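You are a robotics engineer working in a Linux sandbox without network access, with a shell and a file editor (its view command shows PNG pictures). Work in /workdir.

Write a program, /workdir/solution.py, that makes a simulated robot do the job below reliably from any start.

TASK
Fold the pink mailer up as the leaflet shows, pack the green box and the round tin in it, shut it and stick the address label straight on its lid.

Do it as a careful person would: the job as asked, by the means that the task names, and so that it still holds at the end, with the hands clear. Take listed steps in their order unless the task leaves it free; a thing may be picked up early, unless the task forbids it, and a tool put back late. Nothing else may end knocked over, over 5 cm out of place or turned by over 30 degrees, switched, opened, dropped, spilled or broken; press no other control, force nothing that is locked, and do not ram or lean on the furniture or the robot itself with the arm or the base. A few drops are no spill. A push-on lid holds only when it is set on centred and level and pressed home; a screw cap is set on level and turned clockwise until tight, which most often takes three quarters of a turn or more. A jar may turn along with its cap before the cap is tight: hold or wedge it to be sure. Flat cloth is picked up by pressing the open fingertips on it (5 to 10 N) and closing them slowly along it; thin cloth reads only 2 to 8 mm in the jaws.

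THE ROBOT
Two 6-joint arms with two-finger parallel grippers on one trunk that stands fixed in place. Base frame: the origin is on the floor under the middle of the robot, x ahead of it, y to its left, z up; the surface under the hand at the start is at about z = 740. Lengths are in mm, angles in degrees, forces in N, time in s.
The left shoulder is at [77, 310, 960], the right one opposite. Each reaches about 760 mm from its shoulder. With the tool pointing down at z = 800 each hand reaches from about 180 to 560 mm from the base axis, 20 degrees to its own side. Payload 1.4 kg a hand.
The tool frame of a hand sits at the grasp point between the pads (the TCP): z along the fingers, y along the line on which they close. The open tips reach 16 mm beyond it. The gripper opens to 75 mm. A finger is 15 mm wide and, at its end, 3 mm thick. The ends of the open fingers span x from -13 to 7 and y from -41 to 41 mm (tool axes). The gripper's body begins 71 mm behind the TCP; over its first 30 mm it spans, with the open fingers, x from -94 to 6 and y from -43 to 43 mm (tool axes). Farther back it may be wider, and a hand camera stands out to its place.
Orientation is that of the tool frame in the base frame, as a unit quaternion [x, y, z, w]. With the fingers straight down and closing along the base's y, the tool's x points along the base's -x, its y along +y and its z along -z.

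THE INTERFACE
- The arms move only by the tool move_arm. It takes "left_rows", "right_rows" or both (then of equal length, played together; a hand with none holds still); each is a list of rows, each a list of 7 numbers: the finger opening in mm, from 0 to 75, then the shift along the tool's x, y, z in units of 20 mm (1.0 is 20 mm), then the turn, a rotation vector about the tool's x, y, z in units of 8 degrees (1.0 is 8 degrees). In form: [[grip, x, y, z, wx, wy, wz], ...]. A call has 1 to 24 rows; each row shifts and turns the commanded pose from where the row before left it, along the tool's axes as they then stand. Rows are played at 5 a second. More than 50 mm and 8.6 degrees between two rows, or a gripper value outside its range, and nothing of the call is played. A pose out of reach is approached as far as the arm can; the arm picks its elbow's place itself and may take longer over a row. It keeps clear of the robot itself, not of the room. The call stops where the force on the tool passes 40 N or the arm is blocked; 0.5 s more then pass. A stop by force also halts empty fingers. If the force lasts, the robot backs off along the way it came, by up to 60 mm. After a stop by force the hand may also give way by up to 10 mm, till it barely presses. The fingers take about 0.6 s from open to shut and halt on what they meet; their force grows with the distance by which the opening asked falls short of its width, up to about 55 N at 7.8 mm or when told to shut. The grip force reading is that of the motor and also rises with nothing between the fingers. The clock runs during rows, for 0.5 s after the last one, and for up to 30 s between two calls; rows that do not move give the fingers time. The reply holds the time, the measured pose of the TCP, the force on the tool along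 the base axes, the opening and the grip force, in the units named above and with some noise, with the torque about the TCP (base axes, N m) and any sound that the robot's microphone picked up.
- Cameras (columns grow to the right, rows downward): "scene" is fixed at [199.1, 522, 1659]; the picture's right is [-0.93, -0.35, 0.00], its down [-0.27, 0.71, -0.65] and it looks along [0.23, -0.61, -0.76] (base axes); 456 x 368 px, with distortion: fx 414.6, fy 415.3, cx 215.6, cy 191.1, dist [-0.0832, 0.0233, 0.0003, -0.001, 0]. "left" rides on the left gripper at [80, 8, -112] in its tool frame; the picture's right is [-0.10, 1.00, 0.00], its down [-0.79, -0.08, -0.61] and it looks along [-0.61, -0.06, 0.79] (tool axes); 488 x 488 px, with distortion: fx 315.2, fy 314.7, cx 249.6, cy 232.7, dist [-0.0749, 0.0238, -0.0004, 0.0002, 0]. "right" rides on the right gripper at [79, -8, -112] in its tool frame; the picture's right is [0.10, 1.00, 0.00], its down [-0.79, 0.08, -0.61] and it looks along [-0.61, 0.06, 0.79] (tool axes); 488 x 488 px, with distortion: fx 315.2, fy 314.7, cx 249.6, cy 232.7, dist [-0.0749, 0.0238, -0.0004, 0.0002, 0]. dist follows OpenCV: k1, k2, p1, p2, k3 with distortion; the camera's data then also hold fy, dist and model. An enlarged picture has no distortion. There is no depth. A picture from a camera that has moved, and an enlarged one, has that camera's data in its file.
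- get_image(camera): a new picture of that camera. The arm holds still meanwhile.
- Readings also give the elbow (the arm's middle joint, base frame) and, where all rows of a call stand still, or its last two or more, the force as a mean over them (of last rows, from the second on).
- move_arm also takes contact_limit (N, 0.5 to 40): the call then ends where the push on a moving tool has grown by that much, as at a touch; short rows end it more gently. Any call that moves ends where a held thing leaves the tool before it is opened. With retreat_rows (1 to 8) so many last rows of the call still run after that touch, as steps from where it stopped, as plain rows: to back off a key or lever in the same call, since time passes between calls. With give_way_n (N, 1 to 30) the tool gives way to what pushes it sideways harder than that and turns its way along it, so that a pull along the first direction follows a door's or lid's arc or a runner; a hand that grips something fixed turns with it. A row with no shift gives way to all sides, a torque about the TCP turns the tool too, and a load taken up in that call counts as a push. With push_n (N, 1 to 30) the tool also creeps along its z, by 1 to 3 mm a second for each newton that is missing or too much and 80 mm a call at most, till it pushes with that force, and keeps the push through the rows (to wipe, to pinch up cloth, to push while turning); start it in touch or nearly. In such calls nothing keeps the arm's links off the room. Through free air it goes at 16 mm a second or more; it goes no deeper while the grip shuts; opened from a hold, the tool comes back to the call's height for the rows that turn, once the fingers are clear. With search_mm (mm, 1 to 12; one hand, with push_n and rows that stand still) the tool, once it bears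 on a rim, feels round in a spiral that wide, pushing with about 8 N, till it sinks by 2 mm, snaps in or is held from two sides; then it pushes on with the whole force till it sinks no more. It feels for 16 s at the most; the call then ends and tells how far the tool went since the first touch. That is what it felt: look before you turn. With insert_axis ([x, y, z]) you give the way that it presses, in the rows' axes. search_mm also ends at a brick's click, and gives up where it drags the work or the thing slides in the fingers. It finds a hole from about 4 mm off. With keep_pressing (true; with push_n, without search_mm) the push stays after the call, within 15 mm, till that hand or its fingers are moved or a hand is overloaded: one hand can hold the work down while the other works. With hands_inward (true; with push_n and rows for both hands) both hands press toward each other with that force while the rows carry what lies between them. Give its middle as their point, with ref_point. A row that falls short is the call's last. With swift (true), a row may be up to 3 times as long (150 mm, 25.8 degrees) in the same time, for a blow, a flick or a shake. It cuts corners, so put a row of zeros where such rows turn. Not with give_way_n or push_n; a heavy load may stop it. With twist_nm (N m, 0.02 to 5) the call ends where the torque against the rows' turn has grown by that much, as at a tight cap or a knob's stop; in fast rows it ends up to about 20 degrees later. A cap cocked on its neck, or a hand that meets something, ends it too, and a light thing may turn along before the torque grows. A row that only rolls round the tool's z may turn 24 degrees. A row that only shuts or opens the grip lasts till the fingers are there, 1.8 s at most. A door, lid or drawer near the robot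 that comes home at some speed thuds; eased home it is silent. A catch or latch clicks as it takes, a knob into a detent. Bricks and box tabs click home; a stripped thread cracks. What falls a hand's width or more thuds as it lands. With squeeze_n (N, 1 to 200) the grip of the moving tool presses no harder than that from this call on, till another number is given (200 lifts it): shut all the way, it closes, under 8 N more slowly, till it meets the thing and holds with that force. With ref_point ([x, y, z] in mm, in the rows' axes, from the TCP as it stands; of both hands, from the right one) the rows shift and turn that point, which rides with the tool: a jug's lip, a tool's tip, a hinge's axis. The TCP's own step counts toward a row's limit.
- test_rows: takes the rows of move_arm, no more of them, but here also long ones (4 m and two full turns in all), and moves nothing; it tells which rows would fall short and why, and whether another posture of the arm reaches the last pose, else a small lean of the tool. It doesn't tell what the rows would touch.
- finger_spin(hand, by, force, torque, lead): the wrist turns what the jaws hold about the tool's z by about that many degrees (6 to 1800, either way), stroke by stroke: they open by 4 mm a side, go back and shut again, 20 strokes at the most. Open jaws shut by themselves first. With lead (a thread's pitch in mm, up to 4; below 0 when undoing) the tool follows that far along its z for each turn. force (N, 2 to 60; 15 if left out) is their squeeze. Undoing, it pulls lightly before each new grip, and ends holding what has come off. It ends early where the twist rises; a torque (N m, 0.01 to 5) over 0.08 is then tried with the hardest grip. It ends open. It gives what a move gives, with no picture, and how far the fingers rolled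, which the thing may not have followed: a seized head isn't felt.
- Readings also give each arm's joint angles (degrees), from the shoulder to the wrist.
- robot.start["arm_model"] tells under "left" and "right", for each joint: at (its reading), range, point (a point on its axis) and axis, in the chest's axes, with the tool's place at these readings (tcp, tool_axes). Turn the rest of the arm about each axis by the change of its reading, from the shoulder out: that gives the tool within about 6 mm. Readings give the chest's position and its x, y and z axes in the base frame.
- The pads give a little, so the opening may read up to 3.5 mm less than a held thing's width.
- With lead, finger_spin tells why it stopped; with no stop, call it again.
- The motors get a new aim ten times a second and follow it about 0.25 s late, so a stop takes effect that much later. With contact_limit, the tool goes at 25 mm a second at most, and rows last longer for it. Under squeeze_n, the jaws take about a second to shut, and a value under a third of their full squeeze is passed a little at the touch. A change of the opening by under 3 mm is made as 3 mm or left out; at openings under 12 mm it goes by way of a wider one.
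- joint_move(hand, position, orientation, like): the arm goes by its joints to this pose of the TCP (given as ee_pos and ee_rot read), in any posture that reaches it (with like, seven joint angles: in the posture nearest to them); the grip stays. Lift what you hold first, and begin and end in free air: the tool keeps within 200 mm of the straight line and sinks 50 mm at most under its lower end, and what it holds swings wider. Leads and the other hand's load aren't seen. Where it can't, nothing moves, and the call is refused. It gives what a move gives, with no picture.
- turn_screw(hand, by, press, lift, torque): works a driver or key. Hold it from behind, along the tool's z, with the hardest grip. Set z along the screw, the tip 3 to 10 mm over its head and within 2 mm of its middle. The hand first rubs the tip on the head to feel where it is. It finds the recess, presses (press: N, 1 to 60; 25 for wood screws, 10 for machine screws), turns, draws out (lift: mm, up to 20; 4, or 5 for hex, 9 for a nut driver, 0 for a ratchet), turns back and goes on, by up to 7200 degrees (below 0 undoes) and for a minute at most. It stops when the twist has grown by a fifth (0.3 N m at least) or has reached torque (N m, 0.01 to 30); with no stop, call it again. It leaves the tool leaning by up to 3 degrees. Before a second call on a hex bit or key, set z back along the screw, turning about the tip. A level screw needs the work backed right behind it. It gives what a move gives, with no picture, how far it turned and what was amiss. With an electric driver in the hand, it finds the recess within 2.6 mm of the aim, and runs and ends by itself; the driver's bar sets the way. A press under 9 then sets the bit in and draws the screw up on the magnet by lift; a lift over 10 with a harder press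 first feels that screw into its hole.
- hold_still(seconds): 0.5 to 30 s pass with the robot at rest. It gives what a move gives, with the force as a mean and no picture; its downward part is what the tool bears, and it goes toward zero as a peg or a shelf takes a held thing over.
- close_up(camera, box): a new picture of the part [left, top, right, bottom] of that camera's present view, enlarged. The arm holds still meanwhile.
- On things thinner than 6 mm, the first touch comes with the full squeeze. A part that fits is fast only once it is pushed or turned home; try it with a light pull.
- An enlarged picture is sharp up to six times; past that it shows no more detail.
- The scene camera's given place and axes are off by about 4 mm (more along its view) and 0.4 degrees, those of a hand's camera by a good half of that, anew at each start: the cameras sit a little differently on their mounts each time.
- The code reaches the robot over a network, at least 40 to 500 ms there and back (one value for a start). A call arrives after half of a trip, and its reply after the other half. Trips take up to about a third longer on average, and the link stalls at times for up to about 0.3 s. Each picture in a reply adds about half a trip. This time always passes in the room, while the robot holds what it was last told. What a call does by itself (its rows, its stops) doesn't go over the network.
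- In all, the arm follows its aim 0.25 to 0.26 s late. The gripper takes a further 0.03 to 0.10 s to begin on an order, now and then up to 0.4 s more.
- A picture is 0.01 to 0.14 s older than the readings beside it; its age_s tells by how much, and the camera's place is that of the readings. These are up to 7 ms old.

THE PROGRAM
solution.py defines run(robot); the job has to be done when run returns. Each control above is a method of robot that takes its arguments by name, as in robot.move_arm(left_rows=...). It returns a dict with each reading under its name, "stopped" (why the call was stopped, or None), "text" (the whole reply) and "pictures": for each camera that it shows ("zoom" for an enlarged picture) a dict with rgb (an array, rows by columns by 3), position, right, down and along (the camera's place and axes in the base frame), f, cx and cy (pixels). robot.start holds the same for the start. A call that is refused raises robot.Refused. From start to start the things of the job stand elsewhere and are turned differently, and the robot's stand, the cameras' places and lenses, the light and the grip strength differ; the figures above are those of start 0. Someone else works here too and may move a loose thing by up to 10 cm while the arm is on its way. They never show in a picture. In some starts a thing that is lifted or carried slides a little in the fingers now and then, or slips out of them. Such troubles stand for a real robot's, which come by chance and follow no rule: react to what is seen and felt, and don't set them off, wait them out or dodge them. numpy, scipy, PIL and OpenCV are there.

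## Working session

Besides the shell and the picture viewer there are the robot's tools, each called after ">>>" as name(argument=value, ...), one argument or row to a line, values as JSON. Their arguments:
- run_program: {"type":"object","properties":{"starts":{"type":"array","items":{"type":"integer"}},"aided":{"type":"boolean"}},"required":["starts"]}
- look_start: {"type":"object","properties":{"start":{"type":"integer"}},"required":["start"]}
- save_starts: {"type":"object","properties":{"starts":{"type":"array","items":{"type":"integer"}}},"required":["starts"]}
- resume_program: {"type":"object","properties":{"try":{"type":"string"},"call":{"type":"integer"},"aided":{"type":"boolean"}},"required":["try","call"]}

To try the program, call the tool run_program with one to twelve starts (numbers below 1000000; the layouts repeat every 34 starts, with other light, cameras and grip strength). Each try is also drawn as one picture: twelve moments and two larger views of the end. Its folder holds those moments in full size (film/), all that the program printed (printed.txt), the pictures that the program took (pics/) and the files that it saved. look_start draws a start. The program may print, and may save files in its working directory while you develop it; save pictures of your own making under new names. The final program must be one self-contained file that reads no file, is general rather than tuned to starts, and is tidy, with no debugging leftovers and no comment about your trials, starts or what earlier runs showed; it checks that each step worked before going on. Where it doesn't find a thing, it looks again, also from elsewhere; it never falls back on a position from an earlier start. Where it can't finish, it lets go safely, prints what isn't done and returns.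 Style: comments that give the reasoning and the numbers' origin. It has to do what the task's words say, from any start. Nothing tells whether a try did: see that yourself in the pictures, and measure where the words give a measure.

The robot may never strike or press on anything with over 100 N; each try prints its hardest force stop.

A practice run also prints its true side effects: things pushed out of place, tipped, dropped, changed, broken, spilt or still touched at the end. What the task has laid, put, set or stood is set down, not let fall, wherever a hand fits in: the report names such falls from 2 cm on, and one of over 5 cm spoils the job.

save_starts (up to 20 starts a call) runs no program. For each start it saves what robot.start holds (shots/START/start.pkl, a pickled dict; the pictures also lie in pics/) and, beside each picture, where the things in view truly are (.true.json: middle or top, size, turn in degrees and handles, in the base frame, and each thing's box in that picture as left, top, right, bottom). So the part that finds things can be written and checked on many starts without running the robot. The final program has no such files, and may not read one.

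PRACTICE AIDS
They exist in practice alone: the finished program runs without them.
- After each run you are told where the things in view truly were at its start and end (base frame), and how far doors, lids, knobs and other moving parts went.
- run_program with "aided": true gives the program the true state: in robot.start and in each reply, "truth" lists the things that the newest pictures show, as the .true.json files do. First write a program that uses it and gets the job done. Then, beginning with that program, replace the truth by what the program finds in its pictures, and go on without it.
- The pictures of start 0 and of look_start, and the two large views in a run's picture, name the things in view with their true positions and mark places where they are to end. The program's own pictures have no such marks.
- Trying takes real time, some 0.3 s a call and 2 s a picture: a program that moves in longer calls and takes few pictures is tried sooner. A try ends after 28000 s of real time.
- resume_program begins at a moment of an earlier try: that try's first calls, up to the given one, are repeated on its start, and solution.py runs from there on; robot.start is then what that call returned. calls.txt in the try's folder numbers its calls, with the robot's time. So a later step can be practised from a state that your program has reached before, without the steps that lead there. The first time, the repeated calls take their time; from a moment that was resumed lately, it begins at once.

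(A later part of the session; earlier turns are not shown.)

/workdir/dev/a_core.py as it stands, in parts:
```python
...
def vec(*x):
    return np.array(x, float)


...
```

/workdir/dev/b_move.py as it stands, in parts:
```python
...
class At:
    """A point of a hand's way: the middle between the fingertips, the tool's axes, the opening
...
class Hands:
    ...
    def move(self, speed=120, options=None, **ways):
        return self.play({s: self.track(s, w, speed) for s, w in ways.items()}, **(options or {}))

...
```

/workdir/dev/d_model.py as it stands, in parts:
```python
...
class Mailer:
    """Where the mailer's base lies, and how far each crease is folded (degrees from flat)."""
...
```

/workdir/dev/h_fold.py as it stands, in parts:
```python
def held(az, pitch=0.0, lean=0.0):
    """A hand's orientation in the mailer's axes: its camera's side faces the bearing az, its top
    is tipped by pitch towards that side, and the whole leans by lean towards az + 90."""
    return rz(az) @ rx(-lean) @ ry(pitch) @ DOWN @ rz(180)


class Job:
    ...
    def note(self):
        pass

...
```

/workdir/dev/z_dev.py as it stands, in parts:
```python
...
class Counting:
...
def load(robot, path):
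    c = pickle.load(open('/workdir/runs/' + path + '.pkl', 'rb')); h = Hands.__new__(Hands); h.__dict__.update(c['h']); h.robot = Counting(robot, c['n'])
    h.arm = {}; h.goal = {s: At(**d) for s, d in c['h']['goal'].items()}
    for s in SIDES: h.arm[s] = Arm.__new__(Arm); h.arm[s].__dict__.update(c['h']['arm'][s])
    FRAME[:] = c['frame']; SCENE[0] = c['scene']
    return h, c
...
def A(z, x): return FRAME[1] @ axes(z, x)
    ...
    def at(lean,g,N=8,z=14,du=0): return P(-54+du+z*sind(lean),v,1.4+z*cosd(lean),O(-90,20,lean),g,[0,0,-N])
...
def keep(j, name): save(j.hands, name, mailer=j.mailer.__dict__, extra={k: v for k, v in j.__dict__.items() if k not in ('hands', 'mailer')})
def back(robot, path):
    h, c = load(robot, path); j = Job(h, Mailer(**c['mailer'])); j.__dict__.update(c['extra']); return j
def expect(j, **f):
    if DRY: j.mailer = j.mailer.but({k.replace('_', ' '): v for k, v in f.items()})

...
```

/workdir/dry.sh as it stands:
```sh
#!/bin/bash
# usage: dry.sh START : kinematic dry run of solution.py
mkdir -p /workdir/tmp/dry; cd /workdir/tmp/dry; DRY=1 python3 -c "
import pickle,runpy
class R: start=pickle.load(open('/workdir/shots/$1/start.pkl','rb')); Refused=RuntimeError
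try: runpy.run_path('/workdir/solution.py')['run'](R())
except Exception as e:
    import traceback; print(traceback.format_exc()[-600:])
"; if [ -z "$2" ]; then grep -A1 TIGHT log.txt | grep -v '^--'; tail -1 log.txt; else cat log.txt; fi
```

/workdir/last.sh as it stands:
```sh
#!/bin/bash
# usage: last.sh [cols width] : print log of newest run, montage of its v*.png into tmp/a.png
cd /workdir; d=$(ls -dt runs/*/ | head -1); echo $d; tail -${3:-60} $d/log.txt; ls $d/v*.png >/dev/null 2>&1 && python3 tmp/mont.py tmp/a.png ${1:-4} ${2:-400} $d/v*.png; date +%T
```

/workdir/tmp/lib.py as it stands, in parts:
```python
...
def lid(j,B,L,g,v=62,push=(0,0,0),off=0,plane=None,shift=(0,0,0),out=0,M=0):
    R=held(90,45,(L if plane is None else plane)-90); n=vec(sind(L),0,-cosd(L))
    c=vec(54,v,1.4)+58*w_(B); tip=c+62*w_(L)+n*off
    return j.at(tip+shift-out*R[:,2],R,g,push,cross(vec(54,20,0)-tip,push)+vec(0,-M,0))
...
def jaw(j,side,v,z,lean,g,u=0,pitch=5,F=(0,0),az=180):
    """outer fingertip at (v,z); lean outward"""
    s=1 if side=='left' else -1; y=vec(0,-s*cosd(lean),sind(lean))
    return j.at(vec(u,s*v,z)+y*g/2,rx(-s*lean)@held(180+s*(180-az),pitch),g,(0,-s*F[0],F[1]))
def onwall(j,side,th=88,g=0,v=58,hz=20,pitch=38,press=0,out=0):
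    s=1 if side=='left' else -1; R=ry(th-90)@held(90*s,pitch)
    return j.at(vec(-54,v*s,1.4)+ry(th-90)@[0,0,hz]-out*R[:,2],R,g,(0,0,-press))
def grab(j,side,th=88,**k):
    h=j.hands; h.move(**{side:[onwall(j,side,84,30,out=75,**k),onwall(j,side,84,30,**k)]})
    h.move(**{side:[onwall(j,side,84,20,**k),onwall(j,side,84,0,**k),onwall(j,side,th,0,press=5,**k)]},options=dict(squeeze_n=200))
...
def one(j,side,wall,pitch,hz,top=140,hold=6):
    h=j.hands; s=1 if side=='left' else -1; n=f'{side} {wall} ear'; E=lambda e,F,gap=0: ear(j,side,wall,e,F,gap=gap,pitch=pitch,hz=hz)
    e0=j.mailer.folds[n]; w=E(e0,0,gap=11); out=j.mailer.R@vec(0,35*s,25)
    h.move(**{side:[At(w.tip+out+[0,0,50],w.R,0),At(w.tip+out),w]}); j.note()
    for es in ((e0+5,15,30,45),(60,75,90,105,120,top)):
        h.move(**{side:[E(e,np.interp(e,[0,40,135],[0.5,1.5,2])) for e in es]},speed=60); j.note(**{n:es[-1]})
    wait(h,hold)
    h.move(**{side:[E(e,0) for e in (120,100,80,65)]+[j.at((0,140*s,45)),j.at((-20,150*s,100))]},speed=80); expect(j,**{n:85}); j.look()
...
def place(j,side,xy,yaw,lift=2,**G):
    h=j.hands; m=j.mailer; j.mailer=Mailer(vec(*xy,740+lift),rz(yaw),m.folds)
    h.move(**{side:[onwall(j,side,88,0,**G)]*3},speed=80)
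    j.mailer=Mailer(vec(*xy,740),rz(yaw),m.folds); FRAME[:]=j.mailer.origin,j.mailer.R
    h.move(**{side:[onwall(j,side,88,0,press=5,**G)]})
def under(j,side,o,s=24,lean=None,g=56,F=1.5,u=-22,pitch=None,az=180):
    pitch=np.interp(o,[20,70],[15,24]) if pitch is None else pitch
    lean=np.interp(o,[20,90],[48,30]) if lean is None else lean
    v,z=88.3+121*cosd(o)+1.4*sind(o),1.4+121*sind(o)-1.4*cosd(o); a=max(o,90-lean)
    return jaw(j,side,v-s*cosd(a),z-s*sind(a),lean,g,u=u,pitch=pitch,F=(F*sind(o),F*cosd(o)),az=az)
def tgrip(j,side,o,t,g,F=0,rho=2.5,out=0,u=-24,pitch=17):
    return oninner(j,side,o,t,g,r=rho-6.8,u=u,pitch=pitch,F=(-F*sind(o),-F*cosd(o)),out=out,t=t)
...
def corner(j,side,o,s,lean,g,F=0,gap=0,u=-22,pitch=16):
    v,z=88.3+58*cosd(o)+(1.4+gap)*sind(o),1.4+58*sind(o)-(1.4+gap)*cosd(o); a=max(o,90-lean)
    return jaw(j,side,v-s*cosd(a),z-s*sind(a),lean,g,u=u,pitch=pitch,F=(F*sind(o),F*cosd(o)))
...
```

```bash
cd /workdir && ls runs/062_start5 runs/003_start10/pics; cat shots/5/pics/000_scene.true.json | python3 -c "
import json,sys
d=json.load(sys.stdin)
for t in (d if isinstance(d,list) else d.get('things',d)): print(t)
" | cut -c1-330
```

```text
runs/003_start10/pics:
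000_left.json
000_left.png
000_right.json
000_right.png
000_scene.json
000_scene.png
001_zoom.json
001_zoom.png
002_zoom.json
002_zoom.png
003_zoom.json
003_zoom.png
004_zoom.json
004_zoom.png
005_zoom.json
005_zoom.png
006_zoom.json
006_zoom.png
007_zoom.json
007_zoom.png

runs/062_start5:
calls.txt
film
film.png
log.txt
pics
printed.txt
s7.pkl
solution.py
v168.png
v170.png
v172.png
v174.png
v176.png
v178.png
v180.png
v183.png
v185.png
v187.png
{'name': 'pink mailer', 'centre': [338.0, -79.0, 741.0], 'size': [176.0, 108.0, 3.0], 'yaw': -88.0, 'tilt': 0, 'foot_top_z': [740.0, 743.0], 'box': [132, 221, 215, 297]}
{'name': 'green box', 'centre': [502.0, 187.0, 749.0], 'size': [107.0, 42.0, 18.0], 'yaw': -137.0, 'tilt': 0, 'foot_top_z': [740.0, 758.0], 'box': [193, 151, 230, 181]}
{'name': 'pink mailer inside', 'top': [342.0, -79.0, 743.0], 'size': [132.0, 81.0], 'yaw': -88.0}
{'name': 'round tin', 'centre': [325.0, 218.0, 748.0], 'size': [44.0, 44.0, 17.0], 'yaw': -100.0, 'tilt': 0, 'foot_top_z': [740.0, 757.0], 'box': [127, 164, 144, 180]}
{'name': 'address label', 'centre': [443.0, -295.0, 815.0], 'size': [60.0, 80.0, 0.0], 'yaw': -103.0, 'tilt': 0, 'foot_top_z': [815.0, 816.0], 'box': [242, 282, 301, 316]}
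{'name': 'pink mailer left front ear', 'centre': [252.0, 26.0, 741.0], 'handles': [[255.0, 45.0, 741.0]], 'moves': 'turns', 'axis': [1.0, 0.04, 0.0], 'pivot': [251.0, 2.0, 741.0], 'now': -0.0, 'shut_open': [90.0, 0.0], 'box': [104, 220, 131, 240]}
{'name': 'pink mailer left wall top', 'centre': [332.0, 70.0, 741.0], 'moves': 'turns', 'axis': [1.0, 0.04, 0.0], 'pivot': [332.0, 67.0, 741.0], 'now': 0.0, 'shut_open': [90.0, 0.0], 'box': [128, 203, 175, 216]}
{'name': 'pink mailer left inner wall', 'centre': [331.0, 102.0, 741.0], 'handles': [[330.0, 123.0, 741.0]], 'moves': 'turns', 'axis': [1.0, 0.04, 0.0], 'pivot': [332.0, 74.0, 741.0], 'now': 0.0, 'shut_open': [90.0, 0.0], 'box': [124, 190, 174, 214]}
{'name': 'pink mailer left outer wall', 'centre': [333.0, 38.0, 741.0], 'moves': 'turns', 'axis': [1.0, 0.04, 0.0], 'pivot': [334.0, 9.0, 741.0], 'now': -0.0, 'shut_open': [90.0, 0.0], 'box': [126, 205, 185, 233]}
{'name': 'pink mailer right front ear', 'centre': [260.0, -191.0, 741.0], 'handles': [[265.0, -209.0, 741.0]], 'moves': 'turns', 'axis': [-1.0, -0.04, 0.0], 'pivot': [257.0, -167.0, 741.0], 'now': -0.0, 'shut_open': [90.0, 0.0], 'box': [122, 295, 160, 323]}
{'name': 'pink mailer right outer wall', 'centre': [342.0, -197.0, 741.0], 'moves': 'turns', 'axis': [-1.0, -0.04, 0.0], 'pivot': [341.0, -168.0, 741.0], 'now': -0.0, 'shut_open': [90.0, 0.0], 'box': [155, 281, 227, 322]}
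{'name': 'pink mailer front wall', 'centre': [255.0, -82.0, 741.0], 'moves': 'turns', 'axis': [-0.04, 1.0, 0.0], 'pivot': [284.0, -81.0, 741.0], 'now': 0.0, 'shut_open': [90.0, 0.0], 'box': [104, 234, 154, 304]}
{'name': 'pink mailer right wall top', 'centre': [343.0, -229.0, 741.0], 'moves': 'turns', 'axis': [-1.0, -0.04, 0.0], 'pivot': [343.0, -226.0, 741.0], 'now': 0.0, 'shut_open': [90.0, 0.0], 'box': [165, 304, 225, 323]}
{'name': 'pink mailer left back ear', 'centre': [415.0, 32.0, 741.0], 'handles': [[411.0, 50.0, 741.0]], 'moves': 'turns', 'axis': [1.0, 0.04, 0.0], 'pivot': [418.0, 9.0, 741.0], 'now': 0.0, 'shut_open': [90.0, 0.0], 'box': [180, 204, 211, 222]}
{'name': 'pink mailer right inner wall', 'centre': [344.0, -261.0, 741.0], 'handles': [[345.0, -282.0, 741.0]], 'moves': 'turns', 'axis': [-1.0, -0.04, 0.0], 'pivot': [343.0, -232.0, 741.0], 'now': 0.0, 'shut_open': [90.0, 0.0], 'box': [166, 308, 237, 352]}
{'name': 'pink mailer right back ear', 'centre': [423.0, -185.0, 741.0], 'handles': [[420.0, -203.0, 741.0]], 'moves': 'turns', 'axis': [-1.0, -0.04, 0.0], 'pivot': [424.0, -161.0, 741.0], 'now': 0.0, 'shut_open': [90.0, 0.0], 'box': [215, 271, 247, 299]}
```

```bash
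cd /workdir && python3 tmp/mont.py tmp/a.png 3 600 runs/003_start10/pics/00[1-7]_zoom.png; cat tmp/mont.py; cat runs/063_start5/log.txt | head -50
```

```text
import sys,cv2,numpy as np
out,cols,w=sys.argv[1],int(sys.argv[2]),int(sys.argv[3]); fs=sys.argv[4:]
ims=[cv2.imread(f) for f in fs]; ims=[cv2.resize(i,(w,int(i.shape[0]*w/i.shape[1])),interpolation=cv2.INTER_AREA if w<i.shape[1] else cv2.INTER_CUBIC) for i in ims]
h=max(i.shape[0] for i in ims); ims=[cv2.copyMakeBorder(i,0,h-i.shape[0],0,0,0) for i in ims]
for i,f in zip(ims,fs): cv2.putText(i,f.split('/')[-1][:-4],(3,14),0,.5,(0,255,255),1)
while len(ims)%cols: ims.append(np.zeros_like(ims[0]))
cv2.imwrite(out,np.vstack([np.hstack(ims[r:r+cols]) for r in range(0,len(ims),cols)]))
#188 338.3 L at [-14.3 199.9 171.4] d [ 5.7 -0.1  1.4] r [0.1 1.5 0.5] F [ 4.8 -0.4  0.1] w 40.4 g 0.1 
#189   >> M[344.0, -19.0, 741.0] -1.0 tilt 0 Rt=85 Ro=90 Rfe=89 Ri=95 lid=2 tuck=-1 Lw=3 F=88 B=88
#190 341.1 R at [-58.4 -44.2  36.8] d [-0.6  0.8 -0.4] r [ 0.  -0.3  0.6] F [ 0.2 -1.9  3.7] w 30.4 g 0.0 
#191 342.5 R at [-56.3 -44.8  36. ] d [-1.   0.2 -1.4] r [-0.   0.   0.1] F [-0.2  1.9  2.7] w 2.6 g 50.9 
#192 344.1 R at [-46.1 -74.5  36.8] d [-3.2  2.2 -2.6] r [-0.1  0.3  0.1] F [-0.4  0.1  0.4] w 2.6 g 51.5 
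#193 345.1 R at [-57.4 -44.   36.2] d [-2.2  1.  -1.2] r [-0.2  0.1  0.4] F [-0.4 -0.4  5.6] w 2.6 g 50.9 
#194   >> M[352.0, -48.0, 742.0] 0.0 tilt 1 Rfe=90 F=89 Rt=85 Ri=95 Ro=90 B=88 lid=1 Lfe=-7 Lw=3
#195 348.3 L at [-75.3 122.2  18.4] d [-1.4  1.4  3.5] r [0.  1.4 0.1] F [-1.6  4.1  3.5] 
#196   >> M[352.0, -49.0, 742.0] 0.0 tilt 1 Lfe=-7 Rfe=90 F=89 Rt=85 Ri=95 Ro=90 B=88 Lbe=5
#197 350.2 L at [-31.7 113.4  20.6] d [ 0.3 -3.   4.7] r [-1.2  1.1 -0. ] F [-3.5  1.8  0.7] 
#198   >> M[352.0, -49.0, 742.0] 0.0 tilt 0 Lfe=55 Rfe=90 F=89 Rt=85 Ri=95 Ro=90 Lbe=5 Lw=3 B=88
#199 352.4 L at [-31.4  59.5  19.8] d [-6.4 -0.5  3.8] r [-0.8  2.8 -0.3] F [-1.5  1.3 -0.6] 
#200   >> M[352.0, -49.0, 742.0] 0.0 tilt 0 Lfe=149 Rfe=90 F=89 Rt=85 Ri=95 Ro=90 Lbe=5 B=88 Lw=3
#202 361.2 L at [-18.2 151.3  98.8] d [ 1.8  1.3 -1.2] r [0.  1.4 0.7] F [-0.9  0.7 -3. ] 
#203   >> M[352.0, -49.0, 742.0] 0.0 tilt 0 Rfe=90 F=89 Rt=85 Ri=95 Ro=90 Lw=3 Lfe=87 Lbe=5 B=88
#204 363.8 L at [ 72.1 130.5  17.4] d [5.8 6.4 6.3] r [-0.6  0.9  1.2] F [-2.   5.1  3.5] 
#205   >> M[354.0, -52.0, 741.0] -1.0 tilt 0 Lbe=5 Rfe=90 F=88 Rt=85 Ri=95 Ro=90 Lw=4 Lfe=87 B=88
    NEAR L left wing:-1 
#206 365.5 L at [ 35.7 122.5  11.7] d [ 3.7  6.1 -0.3] r [-0.1  1.4  1.3] F [5.2 3.2 0.5] 
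#207   >> M[354.0, -52.0, 742.0] -1.0 tilt 1 Lbe=34 Rfe=90 F=89 Rt=85 Ri=95 Ro=90 Lfe=87 Lw=17 B=91
    NEAR L left wing:-6 
#208 367.7 L at [53.3 81.  12.8] d [23.5 25.7  0.7] r [2.  0.5 6.2] F [-0.7 12.6  2. ] 
#209   >> M[369.0, -73.0, 742.0] -13.0 tilt 0 Lt=1 Lbe=60 Rfe=90 Lfe=87 F=90 Rt=85 Ri=95 Ro=90 Lw=52
    NEAR L left wing:-5 
#211 376.8 L at [-16.2 150.8  99.6] d [ 3.8  0.8 -0.4] r [-0.2  1.5  0.5] F [ 0.7 -0.4 -0.9] 
#212   >> M[353.0, -57.0, 745.0] -1.0 tilt 3 Rfe=90 F=91 Rt=85 Ri=95 Ro=90 Lw=28 Lfe=87 Lbe=33 B=91
SAVED s8 call 212
#213 380.8 L at [-19.7 208.9  35.4] d [2.3 0.2 3.6] r [-0.4  0.8  0.2] F [-1.   0.3  2.9] w 56.0 g 0.0 
#213 380.8 R at [-56.6 -50.   42.3] d [-1.4 -0.1 -3.3] r [-0.9  0.4 -0. ] F [ 1.2  0.3 -1.9] w 2.6 g 50.8 
#214 382.2 L at [-19.5 171.7  31.5] d [2.5 0.9 3.6] r [-0.2  0.8  0.2] F [1.2 0.8 1.2] w 56.0 g 0.2 
#215   >> M[350.0, -57.0, 756.0] -1.0 tilt 8 Rfe=90 F=91 Rt=85 Ri=95 Ro=90 Lfe=87 Lbe=33 B=91
#216 383.4 R at [-58.7 -46.1  36.5] d [-3.4 -1.1 -0.9] r [-0.3  0.6  0.2] F [-1.6 -1.7  3. ] w 2.6 g 50.7 
#217   >> M[350.0, -58.0, 746.0] -1.0 tilt 3 Li=5 Rfe=90 F=91 Rt=85 Ri=95 Ro=90 Lo=2 Lfe=87 Lbe=33 B=91
#218 385.9 L at [-18.4 116.8  64.7] d [ 3.6 -0.8  7.7] r [-1.1  0.4  0.3] F [-2.2  4.   2.3] w 41.3 g 0.3 
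#219   >> M[350.0, -58.0, 746.0] -1.0 tilt 2 Li=11 Rfe=90 F=90 Lfe=87 Rt=85 Ri=95 Ro=90 Lo=5 Lbe=33 Lw=28 B=88
#220 387.5 L at [-18.1 134.3  51.1] d [5.9 3.2 6.9] r [-0.9  0.9  0.9] F [0.4 6.5 3.8] w 18.6 g 23.3 
#221   >> M[350.0, -61.0, 742.0] -2.0 tilt 0 Li=-2 Rfe=90 F=89 Rt=85 Ri=95 Ro=90 Lfe=87 Lbe=33 Lw=28 B=88
#222 391.4 L at [-18.7 127.3  60.1] d [ 5.3 39.  -1.8] r [7.6 0.6 0.9] F [-2.1 12.5 -2. ] w 2.7 g 27.3 
#223   >> M[350.0, -62.0, 743.0] -2.0 tilt 1 Li=3 Rfe=90 F=90 Rt=85 Ri=95 Lfe=87 Ro=90 Lo=7 Lbe=33 Rbe=89 Lw=68
#224 394.0 L at [-23.1 144.1 119.6] d [ 0.9  2.4 -2. ] r [0.1 1.7 0.5] F [-3.9  3.3 -3.5] w 30.3 g 0.1 
#225   >> M[350.0, -62.0, 742.0] -1.0 tilt 0 Rfe=90 F=89 Rt=85 Ri=95 Ro=90 Lw=32 Li=1 Lfe=87 B=88 Lbe=33
#226 398.5 L at [-14.8 106.2  47.4] d [  1.2  35.4 -16.8] r [6.8 2.5 3.4] F [-0.9 11.1  3.3] w 48.5 g 3.2 
#227   >> M[351.0, -64.0, 741.0] -2.0 tilt 0 Li=4 Rfe=90 Lfe=87 F=89 Lo=7 Rt=84 Ri=95 Ro=90 Lbe=49 Lw=32 B=87
    NEAR L left wing:-0 
    ! stopped in row 9 (left hand): the held thing left the tool; the commanded pose is now the measured one
#228 401.7 L at [-13.7 111.5  32. ] d [ 2.3 37.5 18. ] r [8.1 0.3 1.4] F [ 0.9 -0.2  0.3] w 30.4 g 0.9 stopped in row 9 (left hand): the held thing left the tool; the commanded pose is now the measured one
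#231   >> M[353.0, -66.0, 742.0] -3.0 tilt 0 Lfe=51 Li=5 Rfe=90 F=89 Rt=84 Ri=95 Ro=90 Lbe=37 Lw=24 B=90
    NEAR L left wing:1 
#232 405.2 L at [-12.2 116.1  31.6] d [ 1.8 31.1 15.6] r [ 7.2 -1.9  2.3] F [-5.   3.8 13.4] w 18.9 g 50.8 
#233   >> M[352.0, -67.0, 742.0] -4.0 tilt 0 Lfe=39 Li=-7 Rfe=90 F=88 Ri=95 Rt=84 Ro=90 Lbe=38 Lw=24 B=90
```

View /workdir/tmp/a.png

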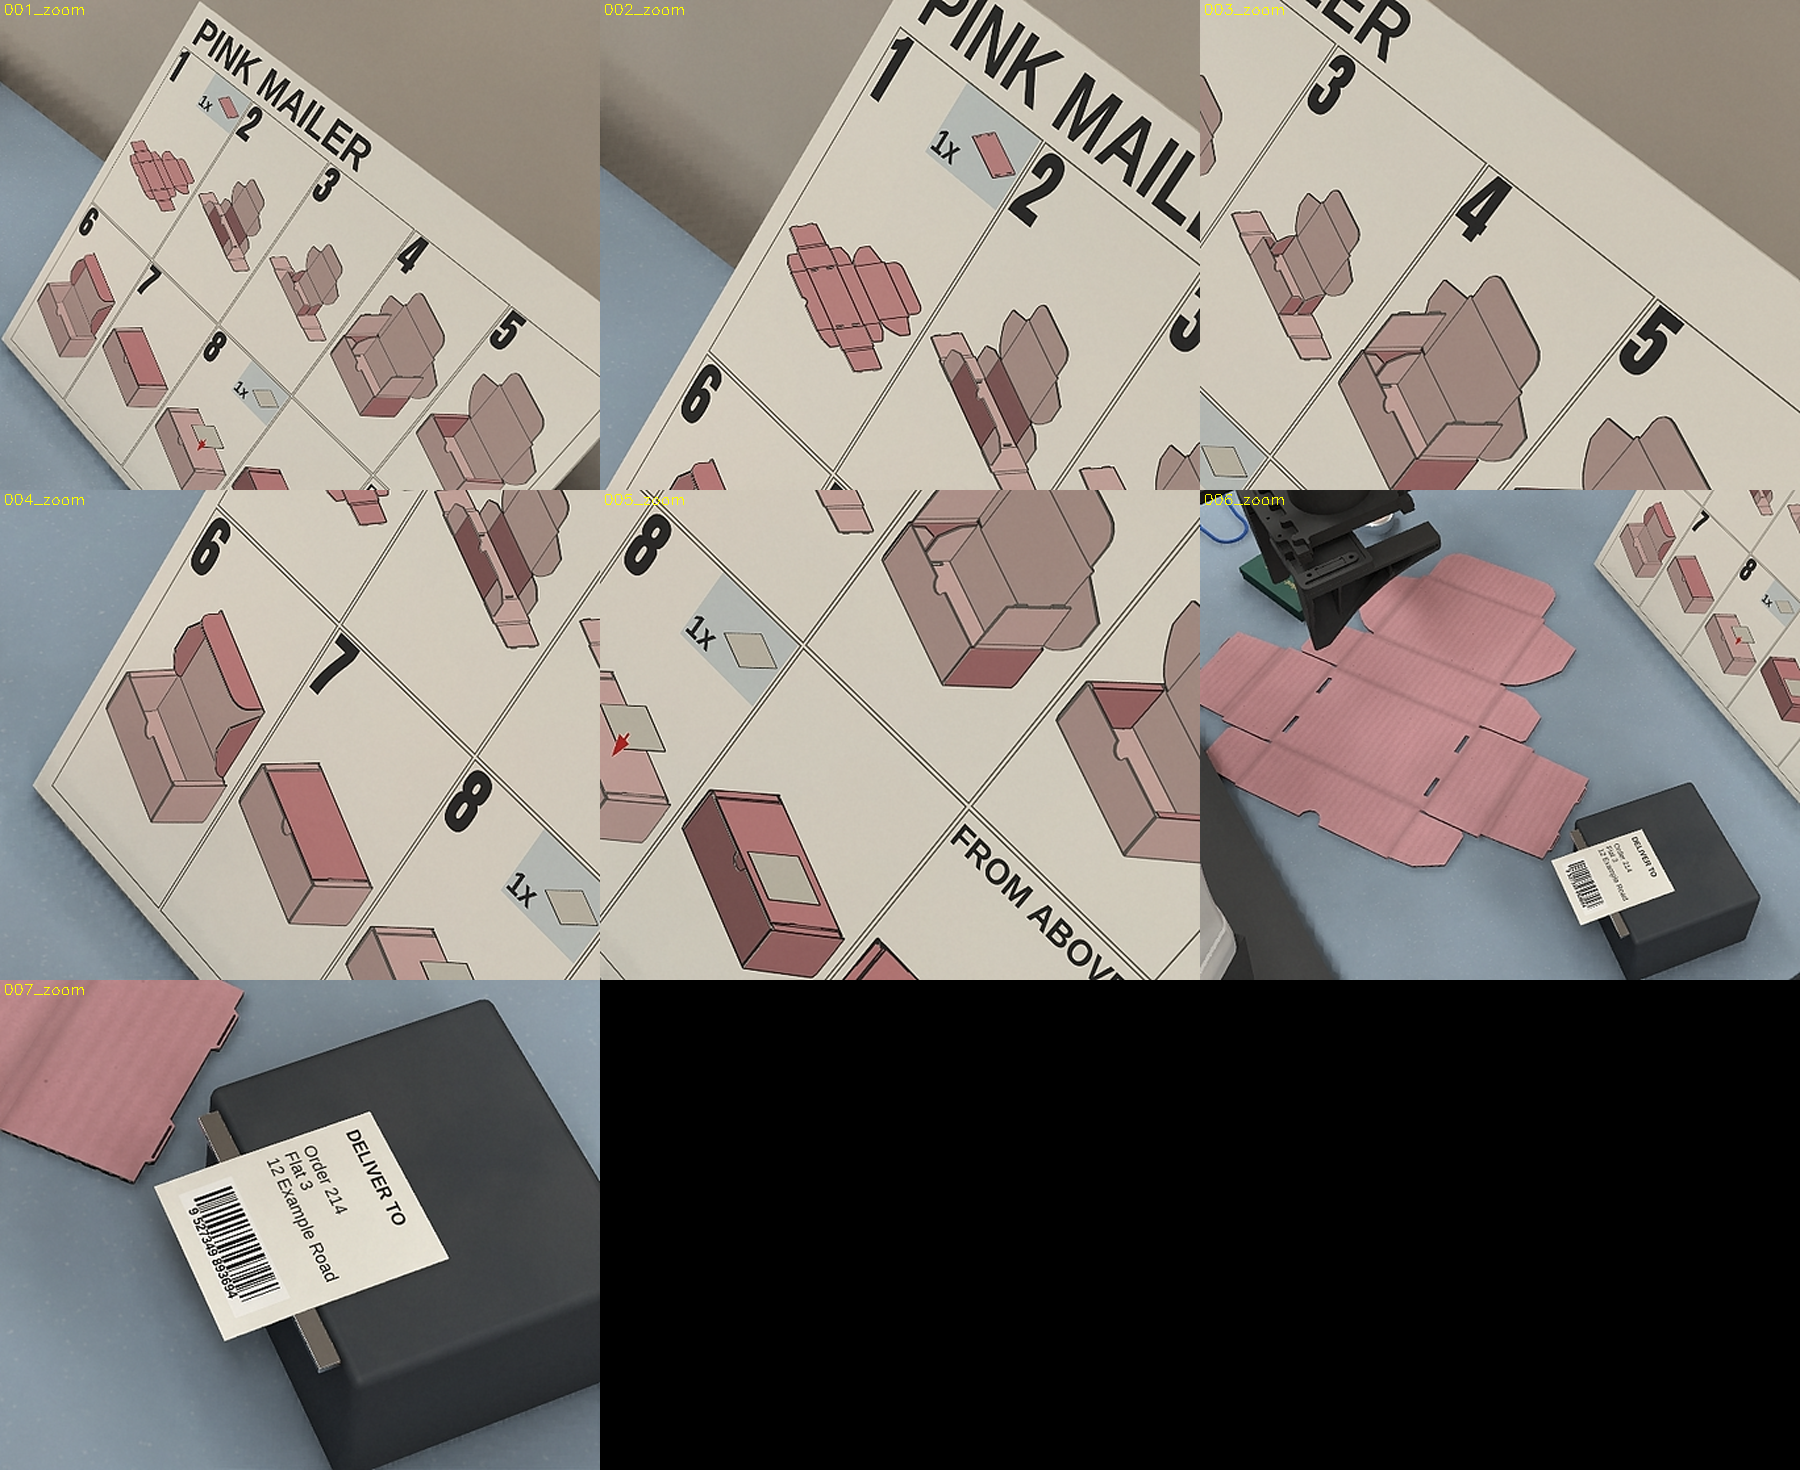

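```bash
cd /workdir && cat >> tmp/lib.py <<'E'
W_=dict(v=45,pitch=42,hz=36)
def letgo(j,side,**k):
    s=1 if side=='left' else -1
    return [onwall(j,side,88,30,**k),onwall(j,side,88,30,out=80,**k),j.at((-30,190*s,150))]
def lifted(j,side,dz,**k):
    m=j.mailer; j.mailer=Mailer(m.origin+[0,0,dz],m.R,m.folds); up=onwall(j,side,88,0,**k); j.mailer=m; return up
def flap_up(j,s,o_):
    h=j.hands; k=1 if s=='left' else -1; mv=lambda way,**kw: h.move(**{s:way},**kw); n=lambda o,t=0,i=0: {s+'_outer':o,s+'_top':t,s+'_inner':i}
    G=lambda *a,**kw: tgrip(j,s,*a,**kw); C=lambda *a,**kw: corner(j,s,*a,**kw)
    w=under(j,s,11,F=0); out=j.mailer.R@vec(0,38*k,4)
    h.move(**{s:[At(w.tip+out+[0,0,70],w.R,56),At(w.tip+out)],o_:[lifted(j,o_,33,**W_)]}); mv([w],speed=60); j.note()
    h.move(**{o_:[onwall(j,o_,88,0,**W_),onwall(j,o_,88,0,press=5,**W_)]},speed=50); j.note(**n(11))
    mv([under(j,s,o,g=44,pitch=16,lean=46) for o in (20,32,44)]+[C(45,-2,45,40,1.5)],speed=80); j.note(**n(45))
    mv([G(45,0,0)]*4,options=dict(squeeze_n=30)); j.note()
    mv([G(38,30,0,3),G(28,70,0,4),G(50,40,0,-1),G(70,20,0,-2,pitch=19),G(90,0,0,-3,pitch=19)],speed=70); j.note(**n(90))
    mv([G(70,15,0),G(50,28,0),G(50,28,30),G(50,28,30,out=75)],options=dict(squeeze_n=200)); expect(j,**n(46,30)); j.look()
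def roll(j,s):
    h=j.hands; k=1 if s=='left' else -1; mv=lambda way,**kw: h.move(**{s:way},**kw); n=lambda o,t=0,i=0: {s+'_outer':o,s+'_top':t,s+'_inner':i}
    C=lambda *a,**kw: corner(j,s,*a,**kw)
    S=lambda v,z,lean,g,F=(0,0),u=-16,pitch=21: jaw(j,s,v,z,lean,g,u=u,pitch=pitch,F=F)
    P=dict(u=-22,pitch=16)
    mv([S(205,80,35,50,**P),S(195,34,45,50,**P),S(150,28,46,50,**P),C(44,15,46,50,1),C(60,12,46,50,2),C(75,11,44,50,2.5,pitch=19),C(90,10,38,48,3,u=-16,pitch=21)],speed=80); j.note(**n(90,60))
    mv([S(90,45,20,44,(2,-2)),S(90,36,8,44,(1,-2)),S(90,26,0,37,(0,-1.5)),S(90,14,0,32)],speed=50); j.note(**n(90,90,60))
    R=held(180,20); A=lambda z,g,f=0: j.at((-14,85*k,z),R,g,(0,0,-f))
    mv([S(90,14,0,20),S(90,15,0,10),A(16,0),A(16,0)],options=dict(squeeze_n=50)); j.note(**n(90,70,110))
    mv([A(16,22),A(26,22)]); mv([A(26,0)]*5,options=dict(squeeze_n=6))
    mv([A(21,0,12)]*2,speed=30); j.note(**n(90,85,95))
    mv([A(21,26),j.at((-20,85*k,90))],options=dict(squeeze_n=200)); j.look()
def take_lid(j):
    h=j.hands; B=j.mailer.folds['back']
    h.move(left=[lid(j,B,B,60,plane=88,shift=(8,0,0),out=80),lid(j,B,B,60,plane=88,shift=(8,0,0))])
    h.move(left=[lid(j,B+6,B+6,30,plane=84),lid(j,B+14,B+14,0),lid(j,B+14,B+14,0)],options=dict(squeeze_n=200)); j.note()
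    h.move(left=[lid(j,92,92,0,push=(0,0,-7))],speed=50); expect(j,back=90); j.look()
E
cat tmp/lib.py - <<'E' | ./mk.sh
def run(robot):
    j=back(robot,'053_start5/s1'); h=j.hands
    h.move(left=letgo(j,'left')); j.look()
    grab(j,'right',**W_); place(j,'right',(352,-45),0,**W_); j.look()
    one(j,'left','back',46,10,top=145,hold=6)
    one(j,'left','front',32,14,top=140,hold=6); 
    h.move(right=letgo(j,'right',**W_)); j.look(); keep(j,'s0')
    grab(j,'left',**W_); place(j,'left',(352,-15),-3,**W_); j.look()
    flap_up(j,'right','left'); keep(j,'s1')
    h.move(left=letgo(j,'left',**W_)+[j.at((40,170,190))]); j.look(); take_lid(j); keep(j,'s2')
    roll(j,'right'); keep(j,'s3')
    h.move(left=[lid(j,88,88,40),lid(j,88,88,40,out=90),j.at((-20,200,170))],options=dict(squeeze_n=200)); j.look()
    grab(j,'right',**W_); place(j,'right',(358,-50),0,**W_); j.look(); keep(j,'s4')
    flap_up(j,'left','right'); keep(j,'s5'); roll(j,'left'); keep(j,'s6')
E
./dry.sh 5
```

```text
    TIGHT body 11 arms 45 real 54
#170 r [-14. -85.  21.] q [ 42.  27. 127.  16. 107.  40.]
SAVED s6 call 190
```

>>> resume_program(
  try="053_start5",
  call=135,
  aided=true,
)

```text
start 5: the program crashed; ended at 370 s after 71 calls; force stops 0; side effects: mo mailer right side is still touched; mo mailer right roll is still touched; mo mailer right inner is still touched; mo mailer left inner is still touched; mo mailer front is still touched; mo mailer right front ear is still touched; picture: runs/064_start5/film.png
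truly, at the start (base frame, mm): pink mailer middle [338.0, -79.0, 741.0], turned -88.0 degrees; green box middle [502.0, 187.0, 749.0], turned -137.0 degrees; pink mailer inside top [342.0, -79.0, 743.0], turned -88.0 degrees; round tin middle [325.0, 218.0, 748.0], turned -100.0 degrees; address label middle [443.0, -295.0, 815.0], turned -103.0 degrees; pink mailer left front ear middle [252.0, 26.0, 741.0], turned to -0.0 degrees (shut 90.0, open 0.0); pink mailer left wall top middle [332.0, 70.0, 741.0], turned to 0.0 degrees (shut 90.0, open 0.0); pink mailer left inner wall middle [331.0, 102.0, 741.0], turned to 0.0 degrees (shut 90.0, open 0.0); pink mailer left outer wall middle [333.0, 38.0, 741.0], turned to -0.0 degrees (shut 90.0, open 0.0); pink mailer right front ear middle [260.0, -191.0, 741.0], turned to -0.0 degrees (shut 90.0, open 0.0); pink mailer right outer wall middle [342.0, -197.0, 741.0], turned to -0.0 degrees (shut 90.0, open 0.0); pink mailer front wall middle [255.0, -82.0, 741.0], turned to 0.0 degrees (shut 90.0, open 0.0); pink mailer right wall top middle [343.0, -229.0, 741.0], turned to 0.0 degrees (shut 90.0, open 0.0); pink mailer left back ear middle [415.0, 32.0, 741.0], turned to 0.0 degrees (shut 90.0, open 0.0); pink mailer right inner wall middle [344.0, -261.0, 741.0], turned to 0.0 degrees (shut 90.0, open 0.0); pink mailer right back ear middle [423.0, -185.0, 741.0], turned to 0.0 degrees (shut 90.0, open 0.0)
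truly, at the end (base frame, mm): pink mailer middle [296.0, -26.0, 748.0], turned -22.0 degrees; green box middle [502.0, 187.0, 749.0], turned -137.0 degrees; address label middle [443.0, -295.0, 815.0], turned -103.0 degrees; pink mailer right front ear middle [355.0, -82.0, 780.0], turned to 107.7 degrees (shut 90.0, open 0.0); pink mailer right wall top middle [377.0, -58.0, 814.0], turned to 13.7 degrees (shut 90.0, open 0.0); pink mailer right inner wall middle [370.0, -54.0, 845.0], turned to 0.8 degrees (shut 90.0, open 0.0); pink mailer right outer wall middle [378.0, -58.0, 782.0], turned to 86.6 degrees (shut 90.0, open 0.0); pink mailer right back ear middle [389.0, -19.0, 786.0], turned to 88.1 degrees (shut 90.0, open 0.0); pink mailer front wall middle [275.0, -75.0, 777.0], turned to 91.7 degrees (shut 90.0, open 0.0); pink mailer tuck flap middle [330.0, 88.0, 923.0], turned to 0.8 degrees (shut 90.0, open 0.0); pink mailer right lid wing middle [415.0, 26.0, 856.0], turned to 0.0 degrees (shut 90.0, open 0.0); pink mailer back wall middle [318.0, 34.0, 774.0], turned to 70.5 degrees (shut 90.0, open 0.0); pink mailer lid middle [324.0, 62.0, 850.0], turned to 0.4 degrees (shut 90.0, open 0.0); pink mailer left lid wing middle [233.0, 97.0, 845.0], turned to 2.8 degrees (shut 90.0, open 0.0); pink mailer left front ear middle [204.0, -21.0, 770.0], turned to 89.2 degrees (shut 90.0, open 0.0); pink mailer left back ear middle [229.0, 45.0, 776.0], turned to 85.8 degrees (shut 90.0, open 0.0)
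truly, parts that move: pink mailer left front ear turns from 90 (shut) to 0 (open) degrees: -0 at the start, -7.1 to 152.4 on the way, 89.2 at the end; pink mailer left wall top turns from 90 (shut) to 0 (open) degrees: 0 at the start, 0 to 0.9 on the way, 0.8 at the end; pink mailer left inner wall turns from 90 (shut) to 0 (open) degrees: 0 at the start, 0 to 0.4 on the way, 0.4 at the end; pink mailer left outer wall turns from 90 (shut) to 0 (open) degrees: -0 at the start, -0 to 0.9 on the way, 0.5 at the end; pink mailer right front ear turns from 90 (shut) to 0 (open) degrees: -0 at the start, -0 to 107.7 on the way, 107.7 at the end; pink mailer right outer wall turns from 90 (shut) to 0 (open) degrees: -0 at the start, -0 to 90.5 on the way, 86.6 at the end; pink mailer front wall turns from 90 (shut) to 0 (open) degrees: 0 at the start, 0 to 92.1 on the way, 91.7 at the end; pink mailer right wall top turns from 90 (shut) to 0 (open) degrees: 0 at the start, -0.3 to 29.7 on the way, 13.7 at the end
Traceback (most recent call last):
  File "solution.py", line 816, in run
    flap_up(j,'left','right'); keep(j,'s5'); roll(j,'left'); keep(j,'s6')
    ~~~~~~~^^^^^^^^^^^^^^^^^^
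  File "solution.py", line 780, in flap_up
    h.move(**{s:[At(w.tip+out+[0,0,70],w.R,56),At(w.tip+out)],o_:[lifted(j,o_,33,**W_)]}); mv([w],speed=60); j.note()
    ~~~~~~^^^^^^^^^^^^^^^^^^^^^^^^^^^^^^^^^^^^^^^^^^^^^^^^^^^^^^^^^^^^^^^^^^^^^^^^^^^^^^^
  File "solution.py", line 240, in move
    return self.play({s: self.track(s, w, speed) for s, w in ways.items()}, **(options or {}))
                         ~~~~~~~~~~^^^^^^^^^^^^^
  File "solution.py", line 207, in track
    raise Failed(f"the {side} arm cannot reach {np.round(at.tip)} ({np.round(q)})")
<run_path>.Failed: the left arm cannot reach [219. 105. 876.] ([ 47. -65. 176.   3.  89.  42.])
```

```bash
cd /workdir && d=$(ls -dt runs/*/ | head -1); grep -v '^#[0-9]* [0-9.]* [LR] at' $d/log.txt | cut -c1-150; ./last.sh 6 300 1
```

```text
#137   >> M[347.0, -22.0, 741.0] -3.0 tilt 0 Rfe=93 Rbe=80 Lfe=-7 Lw=4 Lt=1 F=86
#142   >> M[349.0, -43.0, 742.0] 0.0 tilt 0 Rfe=93 F=88 Rbe=80 B=68 Lfe=-7 Lt=1
#144   >> M[349.0, -44.0, 741.0] 0.0 tilt 0 Lbe=-5 Rfe=93 F=88 Lt=1 Lw=4 Rbe=80 B=67 Lfe=-7
#146   >> M[349.0, -44.0, 741.0] -1.0 tilt 0 Lbe=37 Rfe=93 Lt=1 F=88 Lw=4 Rbe=80 Lfe=-7 B=72
#148   >> M[349.0, -45.0, 741.0] -1.0 tilt 0 Lbe=146 Rfe=93 F=88 B=66 Lw=4 Lt=1 Rbe=80 Lfe=-7
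#151   >> M[349.0, -45.0, 741.0] 0.0 tilt 0 Rfe=93 F=88 Rbe=80 Lfe=-7 Lt=1 Lbe=86 Lw=4 B=66
#153   >> M[349.0, -45.0, 741.0] 0.0 tilt 0 Lfe=-7 Rfe=93 F=88 Lt=1 Rbe=80 Lbe=86 B=66
#155   >> M[349.0, -45.0, 741.0] -1.0 tilt 0 Lfe=57 Rfe=93 Lt=1 F=88 Lbe=86 Rbe=80 B=66
#157   >> M[349.0, -45.0, 741.0] -1.0 tilt 0 Lfe=152 Rfe=93 F=88 Lbe=86 Lt=1 Rbe=80 B=66
#160   >> M[349.0, -45.0, 741.0] -1.0 tilt 0 Rfe=93 F=88 Rbe=80 Lfe=90 Lt=1 Lbe=86 Lw=4 B=66
#162   >> M[349.0, -45.0, 741.0] -1.0 tilt 0 Lfe=90 Lt=1 Lbe=86 Lw=4 Rfe=93 F=87
SAVED s0 call 162
#167   >> M[352.0, -21.0, 742.0] -3.0 tilt 0 Lfe=90 F=89 Lo=1 Lbe=86 Lt=1 B=66 Rfe=93 Lw=4
#170   >> M[351.0, -19.0, 756.0] -2.0 tilt 14 Lfe=90 F=76 Ro=2 Rfe=93 Lbe=86 Rbe=80 Lt=1 B=66
#172   >> M[354.0, -21.0, 741.0] -2.0 tilt 0 Ri=3 Lfe=90 Rt=4 F=89 Ro=7 Rfe=93 Lbe=86 Rbe=80 Lt=1 B=66
#174   >> M[354.0, -21.0, 742.0] -2.0 tilt 0 Ri=1 Rt=2 Lfe=90 Ro=48 Rfe=93 F=89 Rbe=80 Lbe=86 Lt=1
#176   >> M[354.0, -21.0, 742.0] -2.0 tilt 0 Lfe=90 Ro=46 Rfe=93 F=89 Rbe=80 Lbe=86 Lt=1 B=66
    NEAR R right inner:-3 
#178   >> M[354.0, -21.0, 743.0] -2.0 tilt 2 Rt=2 Ri=-2 Lfe=90 Rfe=93 Ro=90 F=90 Rbe=90 Lbe=86 Lt=1
    NEAR R right inner:-3 
#180   >> M[354.0, -21.0, 741.0] -2.0 tilt 0 Lfe=90 F=89 Ri=1 Rt=22 Lbe=86 Lt=1 Rfe=93 Ro=43 Rbe=80 B=66
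SAVED s1 call 180
#182   >> M[354.0, -21.0, 741.0] -2.0 tilt 0 Ri=1 Rt=22 Rfe=93 Ro=43 Rbe=80 Lw=4 F=87 Lbe=86 B=66
#185   >> M[356.0, -23.0, 742.0] -2.0 tilt 0 Lw=3 Ri=1 lid=2 tuck=1 Rt=21 Lbe=86 Rfe=92 Ro=42 B=77 Rbe=80 Lfe=90
    NEAR L lid:2 tuck:-2 left wing:-1 
#187   >> M[356.0, -23.0, 741.0] -2.0 tilt 0 Lw=2 Ri=1 lid=2 tuck=1 Rt=21 Lbe=86 Rfe=92 Ro=41 B=89 Lfe=90
SAVED s2 call 187
#189   >> M[356.0, -22.0, 741.0] -2.0 tilt 0 Lw=2 Rt=3 Ri=-4 Rfe=92 Ro=90 Rbe=90 lid=2 tuck=1 F=86 Lbe=86
    NEAR L lid:-1 tuck:-3 left wing:-3 
    NEAR R right inner:-2 
#191   >> M[356.0, -22.0, 741.0] -2.0 tilt 0 Rfe=92 Rt=27 Lw=2 Ro=90 Ri=2 Rbe=90 lid=2 F=86 tuck=1 Lbe=86
    NEAR L lid:0 tuck:-2 left wing:-1 
    NEAR R right inner:-3 
#193   >> M[356.0, -22.0, 741.0] -2.0 tilt 0 Rt=10 Lw=2 Rfe=90 Ro=90 Ri=-4 Rbe=90 lid=2 tuck=1 F=86 Lbe=86
    NEAR L lid:0 tuck:-2 left wing:-1 
    NEAR R right inner:-7 
#197   >> M[356.0, -22.0, 741.0] -2.0 tilt 0 Rt=10 Lw=2 Rfe=90 Ro=90 Ri=-4 Rbe=90 lid=2 tuck=1 F=86 Lbe=86
    NEAR L lid:-1 tuck:-2 left wing:-2 
    NEAR R right inner:-6 
#199   >> M[356.0, -22.0, 741.0] -2.0 tilt 0 Lw=2 Rt=22 Rfe=90 lid=2 Ro=74 Rbe=88 tuck=1 Lbe=86 F=86
SAVED s3 call 199
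#201   >> M[354.0, -7.0, 742.0] -1.0 tilt 0 Ri=1 Rt=22 Rfe=90 Ro=65 Rbe=82 F=86 lid=2 Lw=3 B=78 tuck=1
#206   >> M[296.0, -26.0, 748.0] 68.0 tilt 3 Rfe=108 Rt=14 Ri=1 Ro=87 Rbe=88 F=92 tuck=1 B=70 Lw=3 Lfe=89
SAVED s4 call 206
runs/064_start5/
SAVED s4 call 206
17:03:55
```

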